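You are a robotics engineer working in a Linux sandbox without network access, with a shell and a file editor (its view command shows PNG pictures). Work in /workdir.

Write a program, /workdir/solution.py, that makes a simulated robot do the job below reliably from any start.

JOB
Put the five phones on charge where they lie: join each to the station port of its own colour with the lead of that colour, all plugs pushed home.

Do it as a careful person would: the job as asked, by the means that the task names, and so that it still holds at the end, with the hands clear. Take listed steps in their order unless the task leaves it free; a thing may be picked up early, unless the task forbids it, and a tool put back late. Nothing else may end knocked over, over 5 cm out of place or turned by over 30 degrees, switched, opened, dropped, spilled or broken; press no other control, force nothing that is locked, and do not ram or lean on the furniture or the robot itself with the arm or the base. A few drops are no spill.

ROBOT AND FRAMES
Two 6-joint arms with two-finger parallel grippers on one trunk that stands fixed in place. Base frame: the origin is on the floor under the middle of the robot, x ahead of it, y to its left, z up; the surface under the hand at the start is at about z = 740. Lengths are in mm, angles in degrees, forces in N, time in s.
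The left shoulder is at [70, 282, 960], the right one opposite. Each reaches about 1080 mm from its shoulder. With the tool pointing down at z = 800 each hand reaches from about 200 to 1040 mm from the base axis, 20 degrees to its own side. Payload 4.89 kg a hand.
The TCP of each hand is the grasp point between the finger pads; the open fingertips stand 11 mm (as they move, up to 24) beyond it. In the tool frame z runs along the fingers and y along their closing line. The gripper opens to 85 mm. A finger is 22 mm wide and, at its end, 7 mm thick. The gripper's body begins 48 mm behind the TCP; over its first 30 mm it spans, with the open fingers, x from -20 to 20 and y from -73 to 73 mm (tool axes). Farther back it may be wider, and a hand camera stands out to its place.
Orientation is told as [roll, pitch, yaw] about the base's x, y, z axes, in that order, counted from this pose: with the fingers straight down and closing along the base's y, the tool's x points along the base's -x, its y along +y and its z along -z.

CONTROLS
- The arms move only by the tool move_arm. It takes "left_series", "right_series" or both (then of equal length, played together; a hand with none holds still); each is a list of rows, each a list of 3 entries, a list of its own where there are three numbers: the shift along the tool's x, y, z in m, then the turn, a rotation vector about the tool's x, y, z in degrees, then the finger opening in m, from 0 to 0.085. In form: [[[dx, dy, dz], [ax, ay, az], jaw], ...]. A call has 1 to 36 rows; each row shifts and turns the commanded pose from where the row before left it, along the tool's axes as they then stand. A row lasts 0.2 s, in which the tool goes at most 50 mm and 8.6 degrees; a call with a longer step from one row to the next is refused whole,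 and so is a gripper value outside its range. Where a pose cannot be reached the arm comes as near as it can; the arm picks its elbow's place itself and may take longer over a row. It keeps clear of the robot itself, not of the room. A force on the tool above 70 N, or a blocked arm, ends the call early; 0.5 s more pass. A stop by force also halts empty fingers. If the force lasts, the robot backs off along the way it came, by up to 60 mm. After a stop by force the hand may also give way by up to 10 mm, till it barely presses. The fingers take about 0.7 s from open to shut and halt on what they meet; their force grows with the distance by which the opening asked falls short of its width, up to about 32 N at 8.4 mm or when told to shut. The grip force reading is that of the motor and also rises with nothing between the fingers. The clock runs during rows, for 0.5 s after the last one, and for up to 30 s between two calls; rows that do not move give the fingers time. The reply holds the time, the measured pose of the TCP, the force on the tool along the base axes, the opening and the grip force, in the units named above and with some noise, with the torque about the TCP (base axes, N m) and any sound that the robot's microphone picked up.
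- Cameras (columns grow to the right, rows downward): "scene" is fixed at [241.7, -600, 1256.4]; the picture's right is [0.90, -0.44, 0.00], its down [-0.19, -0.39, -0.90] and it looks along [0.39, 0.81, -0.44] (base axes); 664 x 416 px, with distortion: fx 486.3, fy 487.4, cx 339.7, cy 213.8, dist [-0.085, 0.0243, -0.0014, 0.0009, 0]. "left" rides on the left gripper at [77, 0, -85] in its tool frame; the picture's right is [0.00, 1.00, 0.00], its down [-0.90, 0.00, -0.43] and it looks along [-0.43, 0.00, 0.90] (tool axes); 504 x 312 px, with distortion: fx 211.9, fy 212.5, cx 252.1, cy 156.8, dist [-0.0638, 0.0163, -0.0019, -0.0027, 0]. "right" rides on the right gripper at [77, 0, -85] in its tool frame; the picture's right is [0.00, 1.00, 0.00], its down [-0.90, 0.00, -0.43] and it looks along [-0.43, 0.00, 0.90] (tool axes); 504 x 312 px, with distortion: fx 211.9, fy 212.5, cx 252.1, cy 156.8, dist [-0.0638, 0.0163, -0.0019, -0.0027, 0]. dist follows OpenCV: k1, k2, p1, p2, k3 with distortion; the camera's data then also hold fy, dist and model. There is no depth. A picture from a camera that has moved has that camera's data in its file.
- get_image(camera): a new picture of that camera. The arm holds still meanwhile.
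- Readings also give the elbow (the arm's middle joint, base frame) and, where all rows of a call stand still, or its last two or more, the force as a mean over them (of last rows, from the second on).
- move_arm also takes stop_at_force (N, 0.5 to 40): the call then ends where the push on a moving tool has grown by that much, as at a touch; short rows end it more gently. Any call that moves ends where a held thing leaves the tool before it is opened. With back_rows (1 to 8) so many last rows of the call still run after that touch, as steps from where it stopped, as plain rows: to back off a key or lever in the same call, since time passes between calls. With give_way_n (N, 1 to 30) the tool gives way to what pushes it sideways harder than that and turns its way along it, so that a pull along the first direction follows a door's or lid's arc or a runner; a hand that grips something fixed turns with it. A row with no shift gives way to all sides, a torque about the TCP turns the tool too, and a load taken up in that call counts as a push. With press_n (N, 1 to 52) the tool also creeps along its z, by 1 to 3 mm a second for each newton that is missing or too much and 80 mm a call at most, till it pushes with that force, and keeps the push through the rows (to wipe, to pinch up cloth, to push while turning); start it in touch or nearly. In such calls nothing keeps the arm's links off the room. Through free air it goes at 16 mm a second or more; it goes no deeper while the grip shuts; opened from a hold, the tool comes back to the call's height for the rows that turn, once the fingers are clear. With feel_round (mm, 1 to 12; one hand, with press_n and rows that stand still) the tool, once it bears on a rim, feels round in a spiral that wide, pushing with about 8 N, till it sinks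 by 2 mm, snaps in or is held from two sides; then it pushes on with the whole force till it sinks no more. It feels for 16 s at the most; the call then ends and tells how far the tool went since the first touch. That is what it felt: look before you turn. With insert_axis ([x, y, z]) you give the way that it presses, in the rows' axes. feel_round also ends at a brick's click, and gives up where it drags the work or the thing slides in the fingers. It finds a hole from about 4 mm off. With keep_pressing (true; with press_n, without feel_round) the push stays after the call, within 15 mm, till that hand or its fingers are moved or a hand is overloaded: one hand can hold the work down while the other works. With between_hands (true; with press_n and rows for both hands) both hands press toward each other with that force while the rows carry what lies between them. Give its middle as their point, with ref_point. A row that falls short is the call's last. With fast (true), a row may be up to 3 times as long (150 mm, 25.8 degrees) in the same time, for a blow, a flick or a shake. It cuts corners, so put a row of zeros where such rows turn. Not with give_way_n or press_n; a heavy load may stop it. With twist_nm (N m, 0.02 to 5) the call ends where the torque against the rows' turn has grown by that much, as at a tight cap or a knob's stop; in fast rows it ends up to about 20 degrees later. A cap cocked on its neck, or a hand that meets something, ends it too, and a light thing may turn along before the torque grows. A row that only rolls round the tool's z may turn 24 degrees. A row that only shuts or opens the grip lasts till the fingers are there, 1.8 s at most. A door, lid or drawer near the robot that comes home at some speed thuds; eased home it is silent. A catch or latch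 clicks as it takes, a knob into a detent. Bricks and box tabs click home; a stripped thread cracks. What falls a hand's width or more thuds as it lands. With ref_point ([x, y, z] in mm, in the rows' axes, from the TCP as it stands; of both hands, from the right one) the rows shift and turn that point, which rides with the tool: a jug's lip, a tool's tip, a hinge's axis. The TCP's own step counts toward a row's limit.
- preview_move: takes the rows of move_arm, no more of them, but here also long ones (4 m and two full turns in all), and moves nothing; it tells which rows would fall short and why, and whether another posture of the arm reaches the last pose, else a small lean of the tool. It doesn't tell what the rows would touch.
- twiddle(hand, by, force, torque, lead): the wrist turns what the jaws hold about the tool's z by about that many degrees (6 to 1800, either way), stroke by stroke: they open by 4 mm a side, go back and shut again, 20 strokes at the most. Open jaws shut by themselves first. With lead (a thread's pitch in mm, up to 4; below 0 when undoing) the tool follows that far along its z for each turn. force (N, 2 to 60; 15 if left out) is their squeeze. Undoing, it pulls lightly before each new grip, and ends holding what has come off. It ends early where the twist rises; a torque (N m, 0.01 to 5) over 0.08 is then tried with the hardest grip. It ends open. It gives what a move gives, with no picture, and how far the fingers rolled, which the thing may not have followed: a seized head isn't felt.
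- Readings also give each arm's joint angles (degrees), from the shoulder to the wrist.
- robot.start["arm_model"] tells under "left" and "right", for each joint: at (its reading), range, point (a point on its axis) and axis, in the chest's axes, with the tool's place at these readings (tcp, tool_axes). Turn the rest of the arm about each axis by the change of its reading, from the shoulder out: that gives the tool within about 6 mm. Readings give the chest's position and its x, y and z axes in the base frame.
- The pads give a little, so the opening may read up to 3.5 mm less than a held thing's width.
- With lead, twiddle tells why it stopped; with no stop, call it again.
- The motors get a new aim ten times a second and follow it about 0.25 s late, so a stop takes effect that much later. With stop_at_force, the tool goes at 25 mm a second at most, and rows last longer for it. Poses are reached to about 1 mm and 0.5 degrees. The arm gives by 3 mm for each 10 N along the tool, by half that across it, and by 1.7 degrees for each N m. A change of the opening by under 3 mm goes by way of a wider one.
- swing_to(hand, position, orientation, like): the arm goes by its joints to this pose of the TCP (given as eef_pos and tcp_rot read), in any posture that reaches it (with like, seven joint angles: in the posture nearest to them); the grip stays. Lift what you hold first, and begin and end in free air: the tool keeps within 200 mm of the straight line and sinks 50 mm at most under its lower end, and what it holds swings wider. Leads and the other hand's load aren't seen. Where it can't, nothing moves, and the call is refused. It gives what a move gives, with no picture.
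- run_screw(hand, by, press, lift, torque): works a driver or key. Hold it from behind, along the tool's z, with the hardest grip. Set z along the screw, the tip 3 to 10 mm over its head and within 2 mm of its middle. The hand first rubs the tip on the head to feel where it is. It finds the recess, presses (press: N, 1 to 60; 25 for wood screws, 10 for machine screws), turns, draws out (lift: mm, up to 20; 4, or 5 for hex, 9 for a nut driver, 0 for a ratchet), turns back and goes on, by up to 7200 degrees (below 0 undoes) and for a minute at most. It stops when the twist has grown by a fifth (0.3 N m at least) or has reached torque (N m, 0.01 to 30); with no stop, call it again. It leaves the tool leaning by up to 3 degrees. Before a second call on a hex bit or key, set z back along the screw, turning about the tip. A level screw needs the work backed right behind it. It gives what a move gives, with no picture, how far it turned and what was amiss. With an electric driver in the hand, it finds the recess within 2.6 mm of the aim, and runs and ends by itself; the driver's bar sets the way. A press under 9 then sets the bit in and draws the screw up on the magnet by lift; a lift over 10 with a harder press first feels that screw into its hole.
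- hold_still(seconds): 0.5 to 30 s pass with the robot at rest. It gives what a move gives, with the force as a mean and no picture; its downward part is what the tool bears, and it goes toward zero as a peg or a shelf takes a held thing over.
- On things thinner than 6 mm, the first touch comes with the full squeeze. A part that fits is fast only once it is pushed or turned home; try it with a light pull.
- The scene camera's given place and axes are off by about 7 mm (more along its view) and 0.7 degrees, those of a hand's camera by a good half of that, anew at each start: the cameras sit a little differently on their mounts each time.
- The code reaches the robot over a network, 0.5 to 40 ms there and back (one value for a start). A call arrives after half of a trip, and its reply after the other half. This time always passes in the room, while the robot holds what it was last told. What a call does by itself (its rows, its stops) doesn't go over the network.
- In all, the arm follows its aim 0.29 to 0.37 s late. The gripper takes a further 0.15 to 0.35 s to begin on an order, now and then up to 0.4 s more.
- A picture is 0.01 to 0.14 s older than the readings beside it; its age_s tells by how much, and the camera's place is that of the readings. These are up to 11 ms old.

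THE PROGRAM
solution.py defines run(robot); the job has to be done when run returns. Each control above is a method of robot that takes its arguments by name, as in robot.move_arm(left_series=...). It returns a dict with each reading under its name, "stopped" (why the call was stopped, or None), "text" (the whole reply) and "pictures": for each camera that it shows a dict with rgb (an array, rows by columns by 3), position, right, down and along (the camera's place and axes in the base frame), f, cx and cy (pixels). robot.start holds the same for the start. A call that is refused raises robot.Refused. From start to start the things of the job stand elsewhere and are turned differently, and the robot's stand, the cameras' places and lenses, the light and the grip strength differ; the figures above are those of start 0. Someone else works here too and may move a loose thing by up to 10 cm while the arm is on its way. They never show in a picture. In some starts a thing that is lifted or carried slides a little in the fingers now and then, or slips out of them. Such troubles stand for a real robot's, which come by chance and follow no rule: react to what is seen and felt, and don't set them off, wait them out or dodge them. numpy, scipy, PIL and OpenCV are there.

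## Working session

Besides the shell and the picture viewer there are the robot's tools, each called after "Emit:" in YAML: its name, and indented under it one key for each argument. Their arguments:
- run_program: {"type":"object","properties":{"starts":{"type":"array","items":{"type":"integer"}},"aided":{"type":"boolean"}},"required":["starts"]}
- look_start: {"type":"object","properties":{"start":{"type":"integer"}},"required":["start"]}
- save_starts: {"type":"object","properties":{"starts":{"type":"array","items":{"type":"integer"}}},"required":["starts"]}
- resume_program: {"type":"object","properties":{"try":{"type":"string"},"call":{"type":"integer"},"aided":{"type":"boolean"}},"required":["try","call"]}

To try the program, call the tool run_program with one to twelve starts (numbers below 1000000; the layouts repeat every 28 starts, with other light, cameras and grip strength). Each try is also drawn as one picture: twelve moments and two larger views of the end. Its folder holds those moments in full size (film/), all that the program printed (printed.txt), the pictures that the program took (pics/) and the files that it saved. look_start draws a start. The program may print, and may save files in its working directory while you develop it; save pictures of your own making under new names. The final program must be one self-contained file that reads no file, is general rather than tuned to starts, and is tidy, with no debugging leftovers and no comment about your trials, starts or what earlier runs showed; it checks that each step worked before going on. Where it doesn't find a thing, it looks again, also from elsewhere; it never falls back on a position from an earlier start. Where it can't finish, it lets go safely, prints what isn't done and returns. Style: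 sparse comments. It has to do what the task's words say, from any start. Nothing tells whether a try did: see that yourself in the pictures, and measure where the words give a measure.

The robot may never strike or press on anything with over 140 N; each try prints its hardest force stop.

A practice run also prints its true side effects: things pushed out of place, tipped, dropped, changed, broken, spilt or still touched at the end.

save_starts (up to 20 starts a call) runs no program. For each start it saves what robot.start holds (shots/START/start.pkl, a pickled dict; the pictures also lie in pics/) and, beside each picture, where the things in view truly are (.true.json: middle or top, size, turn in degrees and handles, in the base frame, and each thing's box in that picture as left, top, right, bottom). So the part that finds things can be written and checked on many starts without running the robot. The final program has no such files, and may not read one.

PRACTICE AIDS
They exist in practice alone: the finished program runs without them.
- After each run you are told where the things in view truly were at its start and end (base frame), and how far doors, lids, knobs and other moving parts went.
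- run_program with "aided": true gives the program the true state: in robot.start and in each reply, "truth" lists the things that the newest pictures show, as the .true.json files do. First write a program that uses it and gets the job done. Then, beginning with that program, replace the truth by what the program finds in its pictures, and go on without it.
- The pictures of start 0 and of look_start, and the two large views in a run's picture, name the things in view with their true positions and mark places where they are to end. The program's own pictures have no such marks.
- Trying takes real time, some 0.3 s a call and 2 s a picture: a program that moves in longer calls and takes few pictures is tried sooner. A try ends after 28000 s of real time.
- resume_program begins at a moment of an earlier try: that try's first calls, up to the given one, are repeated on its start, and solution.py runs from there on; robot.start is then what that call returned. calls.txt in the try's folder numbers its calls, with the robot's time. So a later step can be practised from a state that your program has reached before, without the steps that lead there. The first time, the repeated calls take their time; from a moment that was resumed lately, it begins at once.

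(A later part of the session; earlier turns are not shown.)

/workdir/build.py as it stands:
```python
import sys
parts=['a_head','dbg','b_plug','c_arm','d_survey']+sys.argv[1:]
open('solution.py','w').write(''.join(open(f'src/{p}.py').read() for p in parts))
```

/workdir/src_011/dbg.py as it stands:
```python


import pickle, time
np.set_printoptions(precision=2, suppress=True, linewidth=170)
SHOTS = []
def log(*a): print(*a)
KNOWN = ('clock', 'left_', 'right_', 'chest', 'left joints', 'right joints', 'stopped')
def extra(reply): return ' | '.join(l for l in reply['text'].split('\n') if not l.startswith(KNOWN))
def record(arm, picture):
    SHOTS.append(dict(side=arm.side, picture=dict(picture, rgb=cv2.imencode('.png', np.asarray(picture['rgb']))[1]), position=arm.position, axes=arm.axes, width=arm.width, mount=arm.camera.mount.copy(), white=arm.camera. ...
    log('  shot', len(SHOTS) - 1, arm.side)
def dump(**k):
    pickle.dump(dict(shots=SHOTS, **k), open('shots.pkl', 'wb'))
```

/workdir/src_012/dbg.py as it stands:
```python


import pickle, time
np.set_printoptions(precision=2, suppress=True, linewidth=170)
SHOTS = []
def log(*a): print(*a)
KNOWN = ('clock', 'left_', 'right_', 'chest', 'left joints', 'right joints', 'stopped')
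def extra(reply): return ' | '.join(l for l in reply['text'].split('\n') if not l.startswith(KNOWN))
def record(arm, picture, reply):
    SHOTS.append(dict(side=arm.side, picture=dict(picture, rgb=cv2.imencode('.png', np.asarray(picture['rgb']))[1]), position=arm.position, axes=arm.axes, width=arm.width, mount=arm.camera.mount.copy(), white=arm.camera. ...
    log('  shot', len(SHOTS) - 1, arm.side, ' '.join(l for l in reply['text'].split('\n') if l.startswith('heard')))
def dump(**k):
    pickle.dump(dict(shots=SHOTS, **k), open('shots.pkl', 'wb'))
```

Emit:
run_program:
  starts: [52,53,54,55,1009,2027,3046,40123,51235,620018,777777,987650]

```text
start 52: the program ran to its end; ended at 493 s after 271 calls; force stops 0; side effects: none; picture: runs/021_start52/film.png
truly, at the start (base frame, mm): red charging lead middle [562.0, 421.0, 742.0]; small red plug middle [652.0, 449.0, 744.0], turned -89.0 degrees; wide red plug middle [652.0, 395.0, 744.0], turned -89.0 degrees; green charging lead middle [578.0, 296.0, 742.0]; small green plug middle [671.0, 312.0, 744.0], turned -97.0 degrees; wide green plug middle [664.0, 258.0, 744.0], turned -97.0 degrees; yellow charging lead middle [624.0, 123.0, 742.0]; small yellow plug middle [705.0, 171.0, 744.0], turned -76.0 degrees; wide yellow plug middle [718.0, 119.0, 744.0], turned -76.0 degrees; orange charging lead middle [637.0, -9.0, 742.0]; small orange plug middle [704.0, 56.0, 744.0], turned -62.0 degrees; wide orange plug middle [729.0, 8.0, 744.0], turned -62.0 degrees; blue charging lead middle [553.0, -56.0, 743.0]; small blue plug middle [646.0, -30.0, 745.0], turned -90.0 degrees; wide blue plug middle [640.0, -86.0, 744.0], turned -90.0 degrees; orange cased phone middle [837.0,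 -42.0, 809.0], turned -90.0 degrees
truly, at the end (base frame, mm): red charging lead middle [676.0, 360.0, 772.0]; small red plug middle [748.0, 454.0, 808.0], turned -90.0 degrees; wide red plug middle [757.0, 268.0, 772.0], turned -90.0 degrees; green charging lead middle [667.0, 175.0, 768.0]; wide green plug middle [757.0, 144.0, 772.0], turned -90.0 degrees; yellow charging lead middle [677.0, 358.0, 768.0]; small yellow plug middle [749.0, 330.0, 809.0], turned -90.0 degrees; wide yellow plug middle [757.0, 392.0, 772.0], turned -90.0 degrees; orange charging lead middle [677.0, -13.0, 768.0]; small orange plug middle [748.0, -41.0, 809.0], turned -90.0 degrees; wide orange plug middle [757.0, 20.0, 772.0], turned -90.0 degrees; blue charging lead middle [676.0, -12.0, 773.0]; small blue plug middle [748.0, 82.0, 809.0], turned -90.0 degrees; wide blue plug middle [757.0, -104.0, 772.0], turned -90.0 degrees; purple phone body middle [663.0, -329.0, 754.0], turned -92.0 degrees; press pad middle [663.0, -481.0, 752.0], turned -88.0 degrees
All five phones are on charge.

start 53: the program ran to its end; ended at 500 s after 280 calls; force stops 0; side effects: none; picture: runs/021_start53/film.png
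truly, at the start (base frame, mm): red charging lead middle [683.0, 360.0, 742.0]; small red plug middle [758.0, 417.0, 744.0], turned -69.0 degrees; wide red plug middle [777.0, 366.0, 744.0], turned -69.0 degrees; green charging lead middle [690.0, 197.0, 742.0]; small green plug middle [756.0, 264.0, 744.0], turned -61.0 degrees; wide green plug middle [782.0, 216.0, 744.0], turned -61.0 degrees; yellow charging lead middle [748.0, 75.0, 742.0]; small yellow plug middle [801.0, 154.0, 744.0], turned -50.0 degrees; wide yellow plug middle [835.0, 112.0, 744.0], turned -50.0 degrees; orange charging lead middle [699.0, 23.0, 743.0]; small orange plug middle [793.0, 20.0, 745.0], turned -108.0 degrees; wide orange plug middle [776.0, -31.0, 744.0], turned -108.0 degrees; blue charging lead middle [743.0, -130.0, 742.0]; small blue plug middle [836.0, -145.0, 744.0], turned -115.0 degrees; wide blue plug middle [812.0, -194.0, 744.0], turned -115.0 degrees; purple phone body middle [763.0, -379.0, 754.0], turned -92.0 degrees
truly, at the end (base frame, mm): red charging lead middle [776.0, 310.0, 773.0]; small red plug middle [849.0, 404.0, 809.0], turned -90.0 degrees; wide red plug middle [857.0, 218.0, 772.0], turned -90.0 degrees; green charging lead middle [767.0, 125.0, 768.0]; small green plug middle [848.0, 156.0, 809.0], turned -90.0 degrees; wide green plug middle [857.0, 94.0, 772.0], turned -90.0 degrees; yellow charging lead middle [777.0, 309.0, 769.0]; small yellow plug middle [848.0, 280.0, 809.0], turned -90.0 degrees; wide yellow plug middle [857.0, 342.0, 772.0], turned -90.0 degrees; orange charging lead middle [776.0, -61.0, 767.0]; small orange plug middle [848.0, -92.0, 807.0], turned -91.0 degrees; wide orange plug middle [857.0, -30.0, 772.0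], turned -90.0 degrees; blue charging lead middle [776.0, -61.0, 772.0]; small blue plug middle [848.0, 32.0, 809.0], turned -90.0 degrees; wide blue plug middle [857.0, -154.0, 772.0], turned -90.0 degrees; purple phone body middle [763.0, -379.0, 754.0], turned -92.0 degrees
All five phones are on charge.

start 54: the program ran to its end; ended at 546 s after 302 calls; force stops 0; side effects: none; picture: runs/021_start54/film.png
truly, at the start (base frame, mm): red charging lead middle [597.0, 329.0, 742.0]; small red plug middle [690.0, 347.0, 744.0], turned -96.0 degrees; wide red plug middle [683.0, 293.0, 744.0], turned -96.0 degrees; green charging lead middle [651.0, 149.0, 742.0]; small green plug middle [724.0, 209.0, 744.0], turned -67.0 degrees; wide green plug middle [745.0, 159.0, 744.0], turned -67.0 degrees; yellow charging lead middle [621.0, 54.0, 742.0]; small yellow plug middle [706.0, 96.0, 744.0], turned -80.0 degrees; wide yellow plug middle [712.0, 43.0, 744.0], turned -81.0 degrees; orange charging lead middle [618.0, -33.0, 743.0]; small orange plug middle [706.0, -26.0, 744.0], turned -105.0 degrees; wide orange plug middle [702.0, -87.0, 744.0], turned -111.0 degrees; blue charging lead middle [666.0, -132.0, 742.0]; small blue plug middle [759.0, -141.0, 744.0], turned -111.0 degrees; wide blue plug middle [739.0, -191.0, 744.0], turned -111.0 degrees; orange cased phone middle [887.0, -142.0, 809.0], turned -90.0 degrees
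truly, at the end (base frame, mm): red charging lead middle [726.0, 260.0, 772.0]; small red plug middle [798.0, 353.0, 809.0], turned -90.0 degrees; wide red plug middle [807.0, 168.0, 772.0], turned -90.0 degrees; green charging lead middle [717.0, 74.0, 768.0]; small green plug middle [798.0, 105.0, 809.0], turned -90.0 degrees; wide green plug middle [807.0, 44.0, 772.0], turned -90.0 degrees; yellow charging lead middle [727.0, 260.0, 769.0]; small yellow plug middle [798.0, 229.0, 809.0], turned -90.0 degrees; wide yellow plug middle [807.0, 292.0, 772.0], turned -90.0 degrees; orange charging lead middle [727.0, -114.0, 768.0]; small orange plug middle [798.0, -143.0, 809.0], turned -90.0 degrees; wide orange plug middle [807.0, -80.0, 772.0], turned -90.0 degrees; blue charging lead middle [726.0, -112.0, 771.0]; small blue plug middle [798.0, -18.0, 808.0], turned -90.0 degrees; wide blue plug middle [807.0, -204.0, 772.0], turned -90.0 degrees; purple phone body middle [713.0, -429.0, 754.0], turned -92.0 degrees
All five phones are on charge.

start 55: the program ran to its end; ended at 507 s after 276 calls; force stops 0; side effects: none; picture: runs/021_start55/film.png
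truly, at the start (base frame, mm): red charging lead middle [616.0, 390.0, 742.0]; small red plug middle [708.0, 369.0, 744.0], turned -119.0 degrees; wide red plug middle [680.0, 322.0, 744.0], turned -119.0 degrees; green charging lead middle [659.0, 247.0, 742.0]; small green plug middle [751.0, 264.0, 744.0], turned -96.0 degrees; wide green plug middle [745.0, 210.0, 744.0], turned -96.0 degrees; yellow charging lead middle [744.0, 238.0, 744.0]; small yellow plug middle [835.0, 223.0, 744.0], turned -113.0 degrees; wide yellow plug middle [814.0, 174.0, 744.0], turned -113.0 degrees; orange charging lead middle [663.0, 56.0, 742.0]; small orange plug middle [755.0, 36.0, 744.0], turned -119.0 degrees; wide orange plug middle [728.0, -11.0, 744.0], turned -119.0 degrees; blue charging lead middle [690.0, -161.0, 742.0]; small blue plug middle [754.0, -93.0, 744.0], turned -60.0 degrees; wide blue plug middle [781.0, -140.0, 744.0], turned -60.0 degrees; purple phone body middle [763.0, -379.0, 754.0], turned -92.0 degrees
truly, at the end (base frame, mm): red charging lead middle [777.0, 311.0, 769.0]; small red plug middle [849.0, 404.0, 809.0], turned -90.0 degrees; wide red plug middle [857.0, 218.0, 771.0], turned -90.0 degrees; green charging lead middle [767.0, 125.0, 768.0]; small green plug middle [848.0, 156.0, 809.0], turned -90.0 degrees; wide green plug middle [857.0, 94.0, 772.0], turned -90.0 degrees; yellow charging lead middle [778.0, 314.0, 769.0]; small yellow plug middle [848.0, 280.0, 809.0], turned -90.0 degrees; wide yellow plug middle [857.0, 342.0, 772.0], turned -90.0 degrees; orange charging lead middle [777.0, -62.0, 768.0]; small orange plug middle [848.0, -92.0, 809.0], turned -90.0 degrees; wide orange plug middle [857.0, -30.0, 772.0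], turned -90.0 degrees; blue charging lead middle [776.0, -62.0, 772.0]; small blue plug middle [848.0, 32.0, 809.0], turned -90.0 degrees; wide blue plug middle [857.0, -154.0, 772.0], turned -90.0 degrees; purple phone body middle [763.0, -379.0, 754.0], turned -92.0 degrees
All five phones are on charge.

start 1009: the program ran to its end; ended at 501 s after 283 calls; force stops 0; side effects: none; picture: runs/021_start1009/film.png
truly, at the start (base frame, mm): red charging lead middle [672.0, 344.0, 742.0]; small red plug middle [762.0, 371.0, 744.0], turned -90.0 degrees; wide red plug middle [762.0, 317.0, 744.0], turned -90.0 degrees; green charging lead middle [687.0, 217.0, 742.0]; small green plug middle [775.0, 252.0, 744.0], turned -84.0 degrees; wide green plug middle [779.0, 198.0, 744.0], turned -84.0 degrees; yellow charging lead middle [654.0, 126.0, 742.0]; small yellow plug middle [748.0, 132.0, 744.0], turned -103.0 degrees; wide yellow plug middle [735.0, 79.0, 744.0], turned -103.0 degrees; orange charging lead middle [679.0, 6.0, 742.0]; small orange plug middle [770.0, -16.0, 744.0], turned -120.0 degrees; wide orange plug middle [743.0, -62.0, 744.0], turned -120.0 degrees; blue charging lead middle [711.0, -143.0, 742.0]; small blue plug middle [802.0, -168.0, 744.0], turned -122.0 degrees; wide blue plug middle [772.0, -214.0, 744.0], turned -122.0 degrees; red cased phone middle [888.0, 354.0, 809.0], turned -90.0 degrees
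truly, at the end (base frame, mm): red charging lead middle [726.0, 260.0, 772.0]; small red plug middle [798.0, 353.0, 808.0], turned -90.0 degrees; wide red plug middle [807.0, 168.0, 772.0], turned -90.0 degrees; green charging lead middle [717.0, 76.0, 768.0]; small green plug middle [798.0, 106.0, 809.0], turned -90.0 degrees; wide green plug middle [807.0, 44.0, 772.0], turned -90.0 degrees; yellow charging lead middle [727.0, 258.0, 768.0]; small yellow plug middle [798.0, 230.0, 809.0], turned -90.0 degrees; wide yellow plug middle [807.0, 292.0, 772.0], turned -90.0 degrees; orange charging lead middle [727.0, -111.0, 769.0]; small orange plug middle [798.0, -142.0, 809.0], turned -90.0 degrees; wide orange plug middle [807.0, -80.0, 772.0], turned -90.0 degrees; blue charging lead middle [726.0, -111.0, 772.0]; small blue plug middle [798.0, -18.0, 809.0], turned -90.0 degrees; wide blue plug middle [807.0, -204.0, 772.0], turned -90.0 degrees; purple phone body middle [713.0, -429.0, 754.0], turned -92.0 degrees
All five phones are on charge.

start 2027: the program ran to its end; ended at 835 s after 449 calls; force stops 0; side effects: none; picture: runs/021_start2027/film.png
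truly, at the start (base frame, mm): red charging lead middle [700.0, 309.0, 742.0]; small red plug middle [777.0, 363.0, 744.0], turned -71.0 degrees; wide red plug middle [794.0, 312.0, 744.0], turned -71.0 degrees; green charging lead middle [702.0, 212.0, 742.0]; small green plug middle [796.0, 219.0, 744.0], turned -103.0 degrees; wide green plug middle [784.0, 166.0, 744.0], turned -103.0 degrees; yellow charging lead middle [745.0, 41.0, 743.0]; small yellow plug middle [824.0, 90.0, 744.0], turned -76.0 degrees; wide yellow plug middle [839.0, 38.0, 744.0], turned -76.0 degrees; orange charging lead middle [707.0, -7.0, 743.0]; small orange plug middle [799.0, -20.0, 745.0], turned -115.0 degrees; wide orange plug middle [778.0, -68.0, 744.0], turned -114.0 degrees; blue charging lead middle [653.0, -175.0, 742.0]; small blue plug middle [739.0, -138.0, 744.0], turned -83.0 degrees; wide blue plug middle [745.0, -192.0, 744.0], turned -83.0 degrees; red cased phone middle [938.0, 354.0, 809.0], turned -90.0 degrees
truly, at the end (base frame, mm): red charging lead middle [776.0, 260.0, 773.0]; small red plug middle [849.0, 354.0, 809.0], turned -90.0 degrees; wide red plug middle [857.0, 168.0, 772.0], turned -90.0 degrees; green charging lead middle [767.0, 78.0, 768.0]; small green plug middle [848.0, 106.0, 809.0], turned -90.0 degrees; wide green plug middle [857.0, 44.0, 772.0], turned -90.0 degrees; yellow charging lead middle [777.0, 257.0, 768.0]; small yellow plug middle [848.0, 230.0, 809.0], turned -90.0 degrees; wide yellow plug middle [857.0, 292.0, 772.0], turned -90.0 degrees; orange charging lead middle [788.0, -99.0, 777.0]; small orange plug middle [848.0, -142.0, 809.0], turned 90.0 degrees; wide orange plug middle [857.0, -80.0, 772.0], turned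 90.0 degrees; blue charging lead middle [775.0, -110.0, 775.0]; small blue plug middle [848.0, -17.0, 809.0], turned -90.0 degrees; wide blue plug middle [857.0, -204.0, 772.0], turned -90.0 degrees; purple phone body middle [763.0, -429.0, 754.0], turned -92.0 degrees
All five phones are on charge.

start 3046: the program ran to its end; ended at 485 s after 267 calls; force stops 0; side effects: none; picture: runs/021_start3046/film.png
truly, at the start (base frame, mm): red charging lead middle [712.0, 454.0, 742.0]; small red plug middle [799.0, 419.0, 744.0], turned -128.0 degrees; wide red plug middle [765.0, 377.0, 744.0], turned -128.0 degrees; green charging lead middle [669.0, 314.0, 742.0]; small green plug middle [763.0, 307.0, 744.0], turned -110.0 degrees; wide green plug middle [744.0, 257.0, 744.0], turned -110.0 degrees; yellow charging lead middle [654.0, 203.0, 742.0]; small yellow plug middle [747.0, 211.0, 744.0], turned -102.0 degrees; wide yellow plug middle [736.0, 158.0, 744.0], turned -102.0 degrees; orange charging lead middle [661.0, 64.0, 742.0]; small orange plug middle [754.0, 49.0, 744.0], turned -116.0 degrees; wide orange plug middle [730.0, 0.0, 744.0], turned -116.0 degrees; blue charging lead middle [558.0, -35.0, 742.0]; small blue plug middle [649.0, -11.0, 744.0], turned -91.0 degrees; wide blue plug middle [647.0, -65.0, 744.0], turned -91.0 degrees; red cased phone middle [888.0, 454.0, 809.0], turned -90.0 degrees
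truly, at the end (base frame, mm): red charging lead middle [726.0, 360.0, 773.0]; small red plug middle [799.0, 454.0, 809.0], turned -90.0 degrees; wide red plug middle [807.0, 268.0, 772.0], turned -90.0 degrees; green charging lead middle [717.0, 176.0, 768.0]; small green plug middle [798.0, 206.0, 809.0], turned -90.0 degrees; wide green plug middle [807.0, 144.0, 772.0], turned -90.0 degrees; yellow charging lead middle [727.0, 358.0, 768.0]; small yellow plug middle [799.0, 330.0, 809.0], turned -90.0 degrees; wide yellow plug middle [807.0, 392.0, 772.0], turned -90.0 degrees; orange charging lead middle [727.0, -11.0, 769.0]; small orange plug middle [798.0, -42.0, 809.0], turned -90.0 degrees; wide orange plug middle [807.0, 19.0, 772.0], turned -90.0 degrees; blue charging lead middle [726.0, -12.0, 773.0]; small blue plug middle [798.0, 82.0, 809.0], turned -90.0 degrees; wide blue plug middle [807.0, -104.0, 772.0], turned -90.0 degrees; purple phone body middle [713.0, -329.0, 754.0], turned -92.0 degrees
All five phones are on charge.

start 40123: the program ran to its end; ended at 486 s after 282 calls; force stops 0; side effects: none; picture: runs/021_start40123/film.png
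truly, at the start (base frame, mm): red charging lead middle [616.0, 390.0, 742.0]; small red plug middle [708.0, 369.0, 744.0], turned -119.0 degrees; wide red plug middle [680.0, 322.0, 744.0], turned -119.0 degrees; green charging lead middle [659.0, 247.0, 742.0]; small green plug middle [751.0, 264.0, 744.0], turned -96.0 degrees; wide green plug middle [745.0, 210.0, 744.0], turned -96.0 degrees; yellow charging lead middle [744.0, 238.0, 744.0]; small yellow plug middle [835.0, 223.0, 744.0], turned -113.0 degrees; wide yellow plug middle [814.0, 174.0, 744.0], turned -113.0 degrees; orange charging lead middle [663.0, 56.0, 742.0]; small orange plug middle [755.0, 36.0, 744.0], turned -119.0 degrees; wide orange plug middle [728.0, -11.0, 744.0], turned -119.0 degrees; blue charging lead middle [690.0, -161.0, 742.0]; small blue plug middle [754.0, -93.0, 744.0], turned -60.0 degrees; wide blue plug middle [781.0, -140.0, 744.0], turned -60.0 degrees; red cased phone middle [938.0, 404.0, 809.0], turned -90.0 degrees
truly, at the end (base frame, mm): red charging lead middle [777.0, 310.0, 770.0]; small red plug middle [848.0, 403.0, 809.0], turned -90.0 degrees; wide red plug middle [857.0, 218.0, 772.0], turned -90.0 degrees; green charging lead middle [767.0, 126.0, 768.0]; small green plug middle [848.0, 156.0, 809.0], turned -90.0 degrees; wide green plug middle [857.0, 94.0, 772.0], turned -90.0 degrees; yellow charging lead middle [778.0, 315.0, 769.0]; small yellow plug middle [848.0, 280.0, 809.0], turned -90.0 degrees; wide yellow plug middle [857.0, 342.0, 772.0], turned -90.0 degrees; orange charging lead middle [777.0, -60.0, 769.0]; small orange plug middle [848.0, -92.0, 809.0], turned -90.0 degrees; wide orange plug middle [857.0, -31.0, 773.0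], turned -90.0 degrees; blue charging lead middle [776.0, -62.0, 772.0]; small blue plug middle [848.0, 32.0, 809.0], turned -90.0 degrees; wide blue plug middle [857.0, -154.0, 772.0], turned -90.0 degrees; purple phone body middle [763.0, -379.0, 754.0], turned -92.0 degrees
All five phones are on charge.

start 51235: the program ran to its end; ended at 486 s after 273 calls; force stops 0; side effects: none; picture: runs/021_start51235/film.png
truly, at the start (base frame, mm): red charging lead middle [657.0, 455.0, 742.0]; small red plug middle [751.0, 457.0, 744.0], turned -105.0 degrees; wide red plug middle [736.0, 405.0, 744.0], turned -105.0 degrees; green charging lead middle [611.0, 274.0, 742.0]; small green plug middle [701.0, 304.0, 744.0], turned -88.0 degrees; wide green plug middle [702.0, 250.0, 744.0], turned -88.0 degrees; yellow charging lead middle [664.0, 138.0, 742.0]; small yellow plug middle [738.0, 195.0, 744.0], turned -69.0 degrees; wide yellow plug middle [757.0, 145.0, 744.0], turned -69.0 degrees; orange charging lead middle [605.0, 102.0, 744.0]; small orange plug middle [697.0, 108.0, 747.0], turned -105.0 degrees; wide orange plug middle [688.0, 50.0, 744.0], turned -106.0 degrees; blue charging lead middle [680.0, -74.0, 742.0]; small blue plug middle [771.0, -96.0, 744.0], turned -120.0 degrees; wide blue plug middle [743.0, -142.0, 744.0], turned -120.0 degrees; orange cased phone middle [887.0, -42.0, 809.0], turned -90.0 degrees
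truly, at the end (base frame, mm): red charging lead middle [726.0, 361.0, 773.0]; small red plug middle [799.0, 454.0, 809.0], turned -90.0 degrees; wide red plug middle [807.0, 268.0, 772.0], turned -90.0 degrees; green charging lead middle [717.0, 174.0, 768.0]; small green plug middle [798.0, 205.0, 809.0], turned -90.0 degrees; wide green plug middle [807.0, 144.0, 772.0], turned -90.0 degrees; yellow charging lead middle [727.0, 359.0, 769.0]; small yellow plug middle [798.0, 330.0, 809.0], turned -90.0 degrees; wide yellow plug middle [807.0, 392.0, 772.0], turned -90.0 degrees; orange charging lead middle [727.0, -12.0, 769.0]; small orange plug middle [798.0, -43.0, 809.0], turned -90.0 degrees; wide orange plug middle [807.0, 20.0, 772.0], turned -90.0 degrees; blue charging lead middle [725.0, -12.0, 772.0]; small blue plug middle [798.0, 81.0, 809.0], turned -90.0 degrees; wide blue plug middle [807.0, -104.0, 772.0], turned -90.0 degrees; purple phone body middle [713.0, -329.0, 754.0], turned -92.0 degrees
All five phones are on charge.

start 620018: the program ran to its end; ended at 448 s after 259 calls; force stops 0; side effects: none; picture: runs/021_start620018/film.png
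truly, at the start (base frame, mm): red charging lead middle [688.0, 403.0, 742.0]; small red plug middle [781.0, 385.0, 744.0], turned -117.0 degrees; wide red plug middle [755.0, 337.0, 744.0], turned -117.0 degrees; green charging lead middle [625.0, 217.0, 742.0]; small green plug middle [719.0, 211.0, 744.0], turned -110.0 degrees; wide green plug middle [700.0, 161.0, 744.0], turned -110.0 degrees; yellow charging lead middle [689.0, 184.0, 744.0]; small yellow plug middle [775.0, 215.0, 744.0], turned -87.0 degrees; wide yellow plug middle [777.0, 161.0, 744.0], turned -87.0 degrees; orange charging lead middle [630.0, 42.0, 742.0]; small orange plug middle [716.0, 80.0, 744.0], turned -83.0 degrees; wide orange plug middle [722.0, 26.0, 744.0], turned -83.0 degrees; blue charging lead middle [629.0, -161.0, 742.0]; small blue plug middle [706.0, -107.0, 744.0], turned -71.0 degrees; wide blue plug middle [723.0, -158.0, 744.0], turned -71.0 degrees
truly, at the end (base frame, mm): red charging lead middle [726.0, 261.0, 773.0]; small red plug middle [799.0, 354.0, 809.0], turned -90.0 degrees; wide red plug middle [807.0, 168.0, 772.0], turned -90.0 degrees; green charging lead middle [717.0, 76.0, 768.0]; small green plug middle [798.0, 106.0, 809.0], turned -90.0 degrees; wide green plug middle [807.0, 44.0, 772.0], turned -90.0 degrees; yellow charging lead middle [729.0, 261.0, 770.0]; small yellow plug middle [798.0, 230.0, 809.0], turned -90.0 degrees; wide yellow plug middle [807.0, 292.0, 772.0], turned -90.0 degrees; orange charging lead middle [727.0, -111.0, 769.0]; small orange plug middle [798.0, -142.0, 809.0], turned -90.0 degrees; wide orange plug middle [807.0, -80.0, 772.0], turned -90.0 degrees; blue charging lead middle [726.0, -112.0, 772.0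]; small blue plug middle [798.0, -19.0, 809.0], turned -90.0 degrees; wide blue plug middle [807.0, -204.0, 772.0], turned -90.0 degrees; purple phone body middle [713.0, -429.0, 754.0], turned -92.0 degrees
All five phones are on charge.

start 777777: the program ran to its end; ended at 444 s after 257 calls; force stops 0; side effects: none; picture: runs/021_start777777/film.png
truly, at the start (base frame, mm): red charging lead middle [744.0, 385.0, 742.0]; small red plug middle [837.0, 403.0, 744.0], turned -96.0 degrees; wide red plug middle [831.0, 349.0, 744.0], turned -96.0 degrees; green charging lead middle [730.0, 176.0, 742.0]; small green plug middle [797.0, 242.0, 744.0], turned -62.0 degrees; wide green plug middle [822.0, 194.0, 744.0], turned -62.0 degrees; yellow charging lead middle [685.0, 120.0, 743.0]; small yellow plug middle [771.0, 135.0, 745.0], turned -99.0 degrees; wide yellow plug middle [777.0, 89.0, 744.0], turned -95.0 degrees; orange charging lead middle [682.0, -49.0, 742.0]; small orange plug middle [748.0, 19.0, 744.0], turned -61.0 degrees; wide orange plug middle [774.0, -29.0, 744.0], turned -61.0 degrees; blue charging lead middle [685.0, -157.0, 742.0]; small blue plug middle [772.0, -121.0, 744.0], turned -84.0 degrees; wide blue plug middle [777.0, -175.0, 744.0], turned -84.0 degrees; purple phone body middle [763.0, -429.0, 754.0], turned -92.0 degrees
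truly, at the end (base frame, mm): red charging lead middle [776.0, 260.0, 773.0]; small red plug middle [849.0, 354.0, 809.0], turned -90.0 degrees; wide red plug middle [857.0, 168.0, 772.0], turned -90.0 degrees; green charging lead middle [767.0, 76.0, 768.0]; small green plug middle [848.0, 106.0, 809.0], turned -90.0 degrees; wide green plug middle [857.0, 44.0, 772.0], turned -90.0 degrees; yellow charging lead middle [777.0, 260.0, 769.0]; small yellow plug middle [848.0, 230.0, 809.0], turned -90.0 degrees; wide yellow plug middle [857.0, 292.0, 772.0], turned -90.0 degrees; orange charging lead middle [777.0, -112.0, 768.0]; small orange plug middle [848.0, -142.0, 809.0], turned -90.0 degrees; wide orange plug middle [857.0, -80.0, 772.0], turned -90.0 degrees; blue charging lead middle [776.0, -112.0, 772.0]; small blue plug middle [848.0, -18.0, 809.0], turned -90.0 degrees; wide blue plug middle [857.0, -204.0, 772.0], turned -90.0 degrees; purple phone body middle [763.0, -429.0, 754.0], turned -92.0 degrees
All five phones are on charge.

start 987650: the program ran to its end; ended at 476 s after 270 calls; force stops 0; side effects: none; picture: runs/021_start987650/film.png
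truly, at the start (base frame, mm): red charging lead middle [639.0, 368.0, 742.0]; small red plug middle [731.0, 388.0, 744.0], turned -94.0 degrees; wide red plug middle [727.0, 334.0, 744.0], turned -94.0 degrees; green charging lead middle [609.0, 268.0, 742.0]; small green plug middle [702.0, 284.0, 744.0], turned -96.0 degrees; wide green plug middle [695.0, 231.0, 744.0], turned -96.0 degrees; yellow charging lead middle [605.0, 172.0, 742.0]; small yellow plug middle [697.0, 192.0, 744.0], turned -94.0 degrees; wide yellow plug middle [692.0, 139.0, 744.0], turned -94.0 degrees; orange charging lead middle [597.0, 8.0, 742.0]; small orange plug middle [691.0, 17.0, 744.0], turned -101.0 degrees; wide orange plug middle [680.0, -36.0, 744.0], turned -101.0 degrees; blue charging lead middle [607.0, -139.0, 742.0]; small blue plug middle [701.0, -141.0, 744.0], turned -107.0 degrees; wide blue plug middle [684.0, -192.0, 744.0], turned -107.0 degrees; red cased phone middle [838.0, 404.0, 809.0], turned -90.0 degrees
truly, at the end (base frame, mm): red charging lead middle [676.0, 310.0, 772.0]; small red plug middle [749.0, 404.0, 809.0], turned -90.0 degrees; wide red plug middle [757.0, 218.0, 772.0], turned -90.0 degrees; green charging lead middle [667.0, 127.0, 768.0]; small green plug middle [748.0, 156.0, 809.0], turned -90.0 degrees; wide green plug middle [757.0, 94.0, 772.0], turned -90.0 degrees; yellow charging lead middle [677.0, 308.0, 768.0]; small yellow plug middle [748.0, 280.0, 809.0], turned -90.0 degrees; wide yellow plug middle [757.0, 342.0, 772.0], turned -90.0 degrees; orange charging lead middle [677.0, -61.0, 768.0]; small orange plug middle [748.0, -91.0, 808.0], turned -90.0 degrees; wide orange plug middle [757.0, -30.0, 772.0],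 turned -90.0 degrees; blue charging lead middle [676.0, -62.0, 772.0]; small blue plug middle [748.0, 32.0, 809.0], turned -90.0 degrees; wide blue plug middle [757.0, -154.0, 772.0], turned -90.0 degrees; purple phone body middle [663.0, -379.0, 754.0], turned -92.0 degrees
All five phones are on charge.
```

```bash
cd /workdir && md5sum solution.py runs/021_start52/solution.py; ls runs/021_start52 runs/021_start2027; head -c 900 runs/021_start2027/calls.txt; echo; ls runs/021_start52/pics | tail -8; for d in runs/021_*; do echo "$d: $(grep -ciE 'left the tool' $d/calls.txt) lost, $(grep -ci thud $d/calls.txt) thud, $(grep -ci snap $d/calls.txt) snap, $(grep -ciE 'pop' $d/calls.txt) pop, $(grep -ciE 'blocked|leant' $d/calls.txt) blocked; $(cat $d/printed.txt)"; done
```

```text
935e96d8bc6f83fa4afaf3103e380326  solution.py
935e96d8bc6f83fa4afaf3103e380326  runs/021_start52/solution.py
runs/021_start2027:
calls.txt
film
film.png
pics
printed.txt
solution.py

runs/021_start52:
calls.txt
film
film.png
pics
printed.txt
solution.py
1 1.9 s move_arm
2 1.9 s get_image
3 3.8 s move_arm
4 3.8 s get_image
5 6.3 s move_arm
6 8.5 s move_arm
7 8.5 s get_image
8 10.2 s move_arm
9 10.2 s get_image
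10 12.0 s move_arm
11 12.1 s get_image
12 13.9 s move_arm
13 13.9 s get_image
14 15.8 s move_arm
15 15.8 s get_image
16 17.6 s move_arm
17 17.6 s get_image
18 19.3 s move_arm
19 19.3 s get_image
20 24.2 s move_arm
21 27.2 s move_arm
22 27.3 s get_image
23 28.9 s move_arm
24 28.9 s get_image
25 30.8 s move_arm
26 30.8 s get_image
27 32.7 s move_arm
28 32.7 s get_image
29 34.6 s move_arm
30 34.6 s get_image
31 36.4 s move_arm
32 36.5 s get_image
33 38.1 s move_arm
34 38.1 s get_image
35 42.0 s move_arm
36 45.1 s move_arm
37 46.3 s move_arm
38 48.4 s move_arm
39 48.4 s get_image
40 51.6 s move_arm
41 54.5 s move_arm
42 54.5 s get_image
43 56.5 s move_arm
44 56.6 s get_image
45 60.1 s move_arm
46 62.9 s move_arm
47 62.9 s get_image
48 
306_left.json
306_left.png
308_left.json
308_left.png
311_left.json
311_left.png
313_left.json
313_left.png
runs/021_start1009: 0 lost, 0 thud, 0 snap, 0 pop, 0 blocked; All five phones are on charge.
runs/021_start2027: 0 lost, 0 thud, 0 snap, 0 pop, 0 blocked; All five phones are on charge.
runs/021_start3046: 0 lost, 0 thud, 0 snap, 0 pop, 0 blocked; All five phones are on charge.
runs/021_start40123: 0 lost, 0 thud, 0 snap, 0 pop, 0 blocked; All five phones are on charge.
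runs/021_start51235: 0 lost, 0 thud, 0 snap, 0 pop, 0 blocked; All five phones are on charge.
runs/021_start52: 0 lost, 0 thud, 0 snap, 0 pop, 0 blocked; All five phones are on charge.
runs/021_start53: 0 lost, 0 thud, 0 snap, 0 pop, 0 blocked; All five phones are on charge.
runs/021_start54: 0 lost, 0 thud, 0 snap, 0 pop, 0 blocked; All five phones are on charge.
runs/021_start55: 0 lost, 0 thud, 0 snap, 0 pop, 0 blocked; All five phones are on charge.
runs/021_start620018: 0 lost, 0 thud, 0 snap, 0 pop, 0 blocked; All five phones are on charge.
runs/021_start777777: 0 lost, 0 thud, 0 snap, 0 pop, 0 blocked; All five phones are on charge.
runs/021_start987650: 0 lost, 0 thud, 0 snap, 0 pop, 0 blocked; All five phones are on charge.
```

View /workdir/runs/021_start2027/film.png

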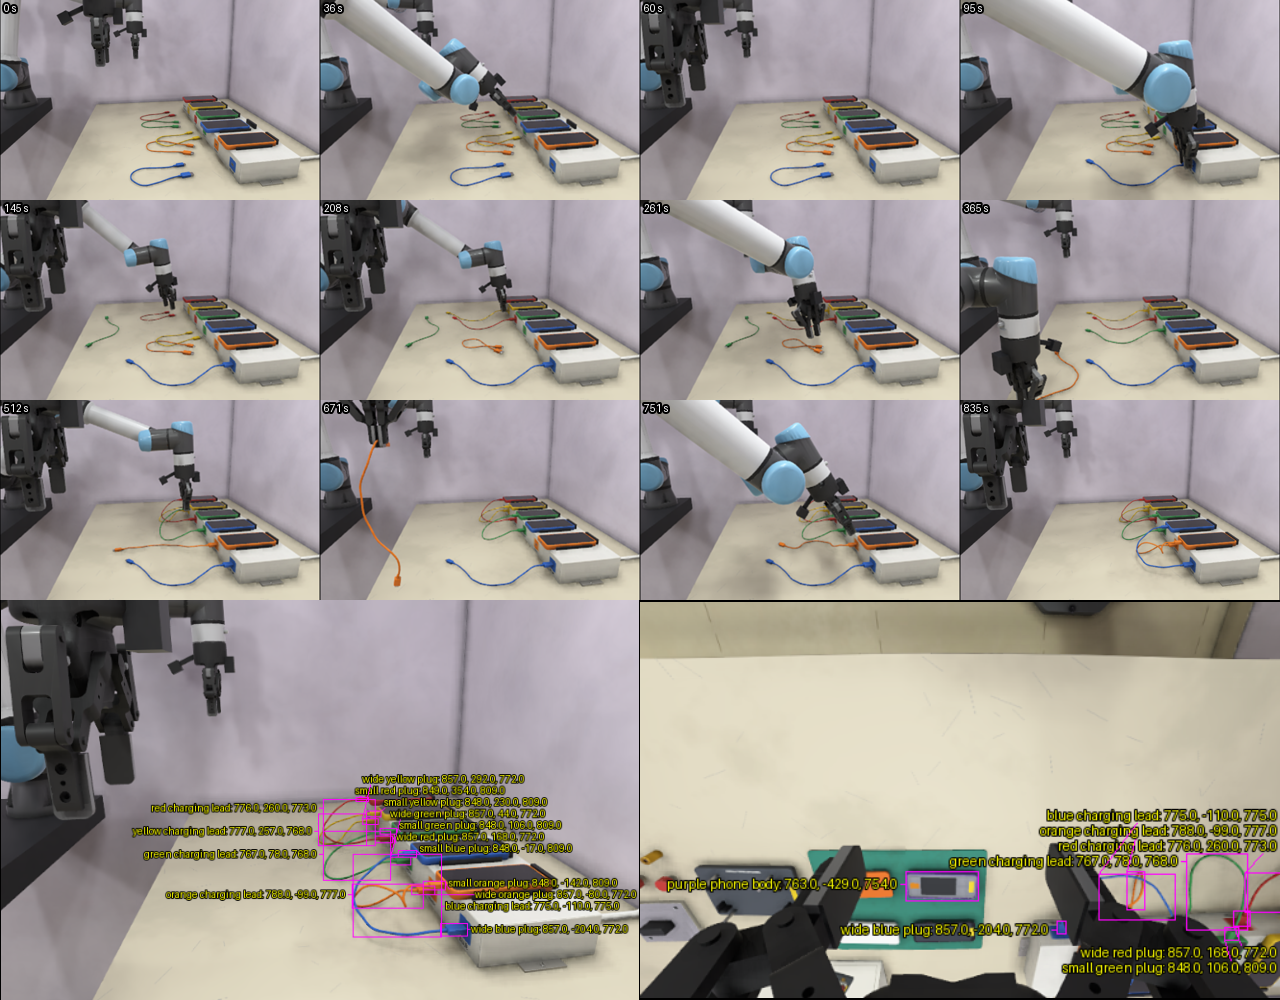

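```bash
cd /workdir && cat > slips.py <<'EOF'
import sys,glob,os
# After a grip, a lost hold shows as: carry call(s), then open (~1.4 s) and rise (~1.1 s) with no touch-down or push before.
for d in sorted(glob.glob(f'runs/{sys.argv[1]}_*')):
    rows=[l.split() for l in open(d+'/calls.txt') if l.strip() and l.split()[0].isdigit()]
    t=[float(r[1]) for r in rows]; k=[r[3] for r in rows]
    segs=[];cur=[];t0=0
    for i in range(len(rows)):
        if k[i]=='get_image':
            if cur: segs.append((t0,cur))
            cur=[];t0=t[i]
        else: cur.append(round(t[i]-(t[i-1] if i else 0),1))
    if cur: segs.append((t0,cur))
    odd=[(t0,s) for t0,s in segs if t0>50 and 4<=len(s)<=7]
    print(os.path.basename(d), len([1 for _,s in segs if len(s)>7]),'long;', ' '.join(f'{t0:.0f}:{s}' for t0,s in odd))
EOF
python3 slips.py 019 | grep -E "31|38|39|29"; python3 slips.py 020 | grep -E "40|51|42"; echo; python3 slips.py 021
```

```text
019_start28 12 long; 188:[2.5, 1.8, 0.8, 1.8] 358:[2.5, 1.8, 0.8, 1.9] 395:[2.8, 1.8, 0.9, 1.6] 431:[2.5, 1.8, 0.8, 1.7]
019_start29 11 long; 156:[2.5, 1.5, 0.8, 1.6] 454:[2.4, 1.8, 0.8, 1.6]
019_start31 12 long; 201:[3.1, 1.5, 1.0, 2.1] 451:[2.4, 1.8, 0.9, 1.6] 492:[2.9, 1.7, 0.9, 1.6]
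019_start33 12 long; 352:[2.5, 1.8, 0.8, 1.8] 390:[2.8, 1.8, 0.8, 1.6]
019_start35 11 long; 238:[3.2, 1.4, 0.9, 1.7] 452:[2.5, 1.7, 0.9, 1.6]
019_start38 11 long; 67:[3.4, 1.4, 1.1, 3.0, 2.5] 262:[2.4, 1.8, 0.8, 1.7] 303:[2.5, 1.8, 0.8, 1.9] 382:[2.8, 1.8, 0.8, 1.9]
019_start39 12 long; 
020_start40 12 long; 190:[3.0, 1.5, 1.1, 2.2] 522:[2.7, 1.8, 0.9, 1.7]
020_start42 10 long; 
020_start51 11 long; 71:[2.6, 1.5, 1.2, 3.3, 2.5]

021_start1009 11 long; 
021_start2027 17 long; 229:[2.3, 1.5, 0.8, 1.7, 1.2, 3.4, 3.8] 254:[2.2, 1.5, 0.8, 1.3, 1.2, 3.3, 2.8] 277:[2.3, 1.8, 0.8, 1.9] 564:[2.4, 1.4, 1.7, 1.2, 1.3, 4.8]
021_start3046 11 long; 
021_start40123 11 long; 
021_start51235 11 long; 
021_start52 11 long; 
021_start53 11 long; 58:[2.2, 1.4, 0.9, 1.8] 142:[2.2, 1.5, 0.8, 1.6] 330:[2.4, 1.8, 0.8, 1.6] 459:[2.2, 1.8, 0.9, 1.6]
021_start54 12 long; 455:[2.3, 1.8, 0.9, 1.6]
021_start55 11 long; 
021_start620018 10 long; 301:[2.3, 1.7, 0.8, 1.9]
021_start777777 10 long; 56:[2.2, 1.8, 0.8, 1.6] 264:[2.3, 1.8, 0.8, 1.6] 297:[2.3, 1.8, 0.8, 1.6] 332:[2.3, 1.7, 0.8, 1.8] 402:[2.3, 2.0, 0.8, 1.6]
021_start987650 11 long; 
```

```bash
cd /workdir && python3 - <<'EOF'
from PIL import Image
import glob
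f=sorted(glob.glob('runs/021_start52/pics/*.png'))[-6:]
print(f)
ims=[Image.open(x).convert('RGB') for x in f]
ims=[i.crop((126,60,378,250)).resize((504,380),Image.LANCZOS) for i in ims]
W=Image.new('RGB',(504*3,380*2))
for k,i in enumerate(ims): W.paste(i,((k%3)*504,(k//3)*380))
W.save('v/end52.png')
EOF
```

```text
['runs/021_start52/pics/290_left.png', 'runs/021_start52/pics/303_right.png', 'runs/021_start52/pics/306_left.png', 'runs/021_start52/pics/308_left.png', 'runs/021_start52/pics/311_left.png', 'runs/021_start52/pics/313_left.png']
```

View /workdir/v/end52.png

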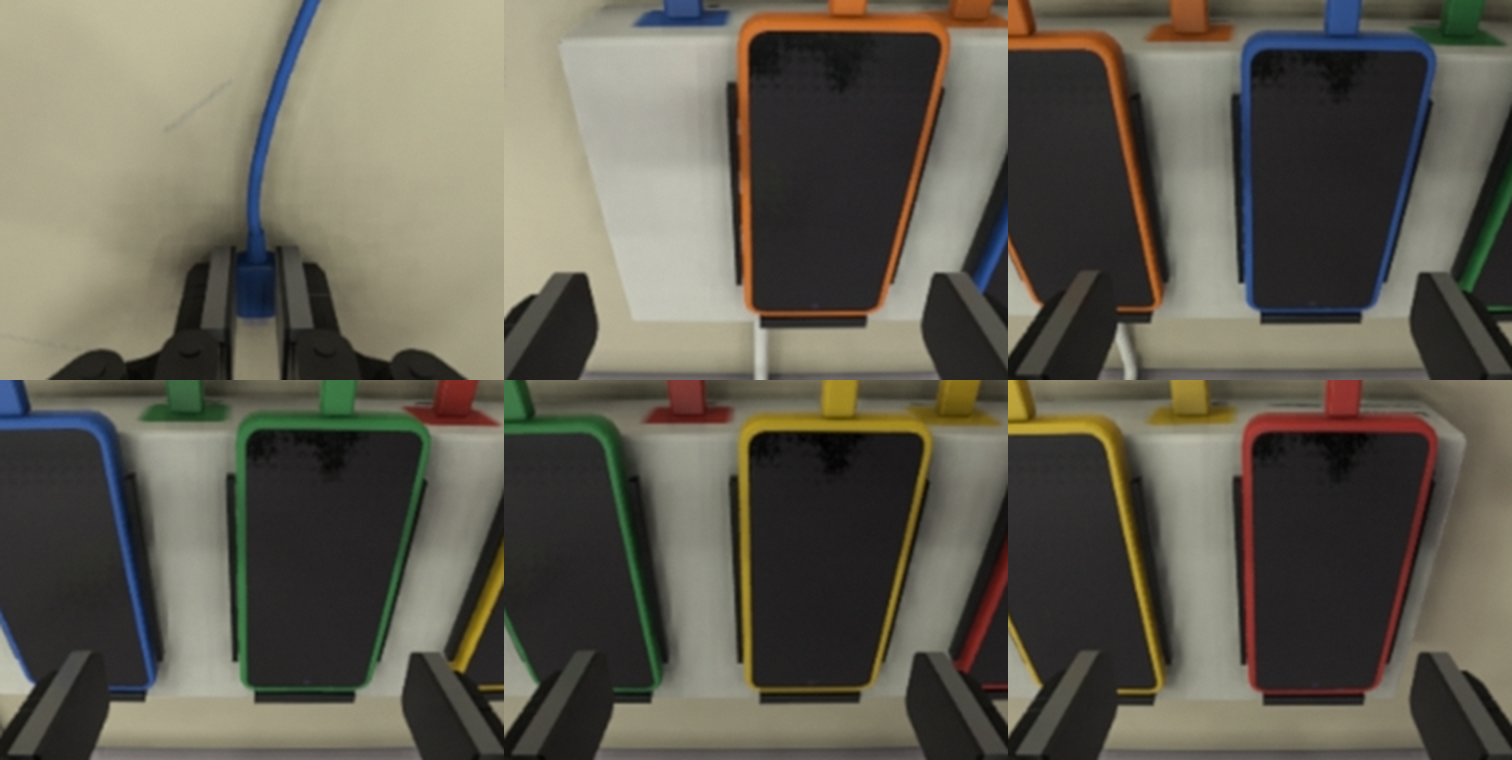

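```bash
cd /workdir && python3 - <<'EOF'
from PIL import Image, ImageDraw
import glob
rows=[l.split() for l in open('runs/021_start2027/calls.txt') if l.strip() and l.split()[0].isdigit()]
ts=[float(r[1]) for r in rows if r[3]=='get_image']
f=sorted(x for x in glob.glob('runs/021_start2027/pics/*.png') if '/000_' not in x)
print(len(ts),len(f))
sel=[(t,x) for t,x in zip(ts,f[-len(ts):]) if 222<t<262 or 552<t<665]
print([round(t) for t,_ in sel])
sel=sel[:24]
W=Image.new('RGB',(336*4,208*((len(sel)+3)//4)))
for k,(t,x) in enumerate(sel):
    i=Image.open(x).convert('RGB').resize((336,208),Image.LANCZOS); ImageDraw.Draw(i).text((4,4),f'{t:.0f}s {x.split("/")[-1]}',fill=(0,0,0))
    W.paste(i,((k%4)*336,(k//4)*208))
W.save('v/s2027.png')
t=[float(r[1]) for r in rows]
print([ (round(t[i]-t[i-1],1) if rows[i][3]!='get_image' else 'I%d'%t[i]) for i in range(1,len(rows)) if 552<t[i]<700])
EOF
```

```text
103 103
[225, 229, 244, 250, 254, 556, 558, 564, 577, 579, 584, 625, 632, 635, 637, 640, 646, 650]
[1.5, 3.8, 'I556', 2.3, 'I558', 5.3, 'I563', 2.4, 1.4, 1.7, 1.2, 1.3, 4.8, 'I576', 2.3, 'I578', 5.2, 'I584', 2.2, 1.4, 1.9, 1.4, 1.3, 5.0, 2.5, 1.4, 1.8, 3.1, 3.4, 3.5, 4.1, 1.4, 1.7, 1.4, 1.5, 2.2, 'I625', 3.8, 3.3, 'I632', 2.4, 'I634', 2.4, 'I637', 2.6, 'I639', 3.0, 3.4, 'I646', 3.3, 'I649', 4.3, 3.5, 2.3, 1.6, 3.7, 6.2, 4.1, 1.4, 1.3, 1.4, 1.3, 4.0, 'I684', 2.8, 'I687', 4.2, 'I691', 2.5, 1.4, 1.9, 'I697']
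```

View /workdir/v/s2027.png

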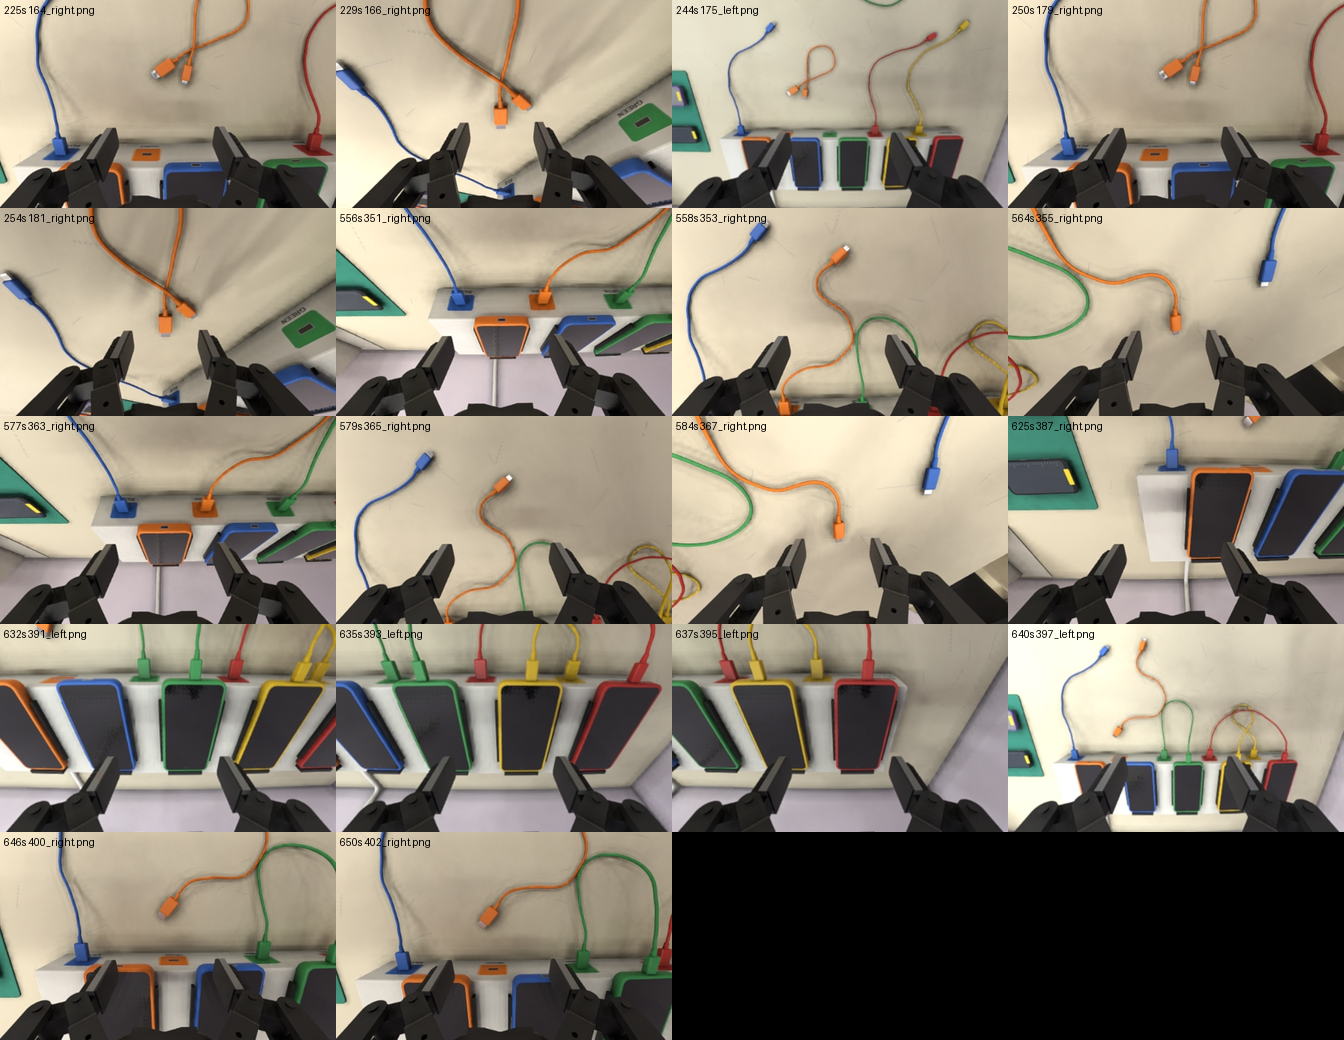

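```bash
cd /workdir && python3 build.py e_grasp f_job && python3 -c "import solution; print('dev ok')" && cat src/dbg.py | head -60
```

```text
dev ok


import pickle, time
np.set_printoptions(precision=2, suppress=True, linewidth=170)
SHOTS = []
LOG = []
def log(*a): LOG.append(' '.join(map(str, a)))
KNOWN = ('clock', 'left_', 'right_', 'chest', 'left joints', 'right joints', 'stopped')
def extra(reply): return ' | '.join(l for l in reply['text'].split('\n') if not l.startswith(KNOWN))
def record(arm, picture, reply):
    SHOTS.append(dict(side=arm.side, picture=dict(picture, rgb=cv2.imencode('.png', np.asarray(picture['rgb']))[1]), position=arm.position, axes=arm.axes, width=arm.width, mount=arm.camera.mount.copy(), white=arm.camera.white, clock=arm.reply['clock']))
    log('  shot', len(SHOTS) - 1, arm.side, ' '.join(l for l in reply['text'].split('\n') if l.startswith('heard')))
def dump(**k):
    open('log.txt', 'w').write('\n'.join(LOG) + '\n')
    pickle.dump(dict(shots=SHOTS, **k), open('shots.pkl', 'wb'))
```

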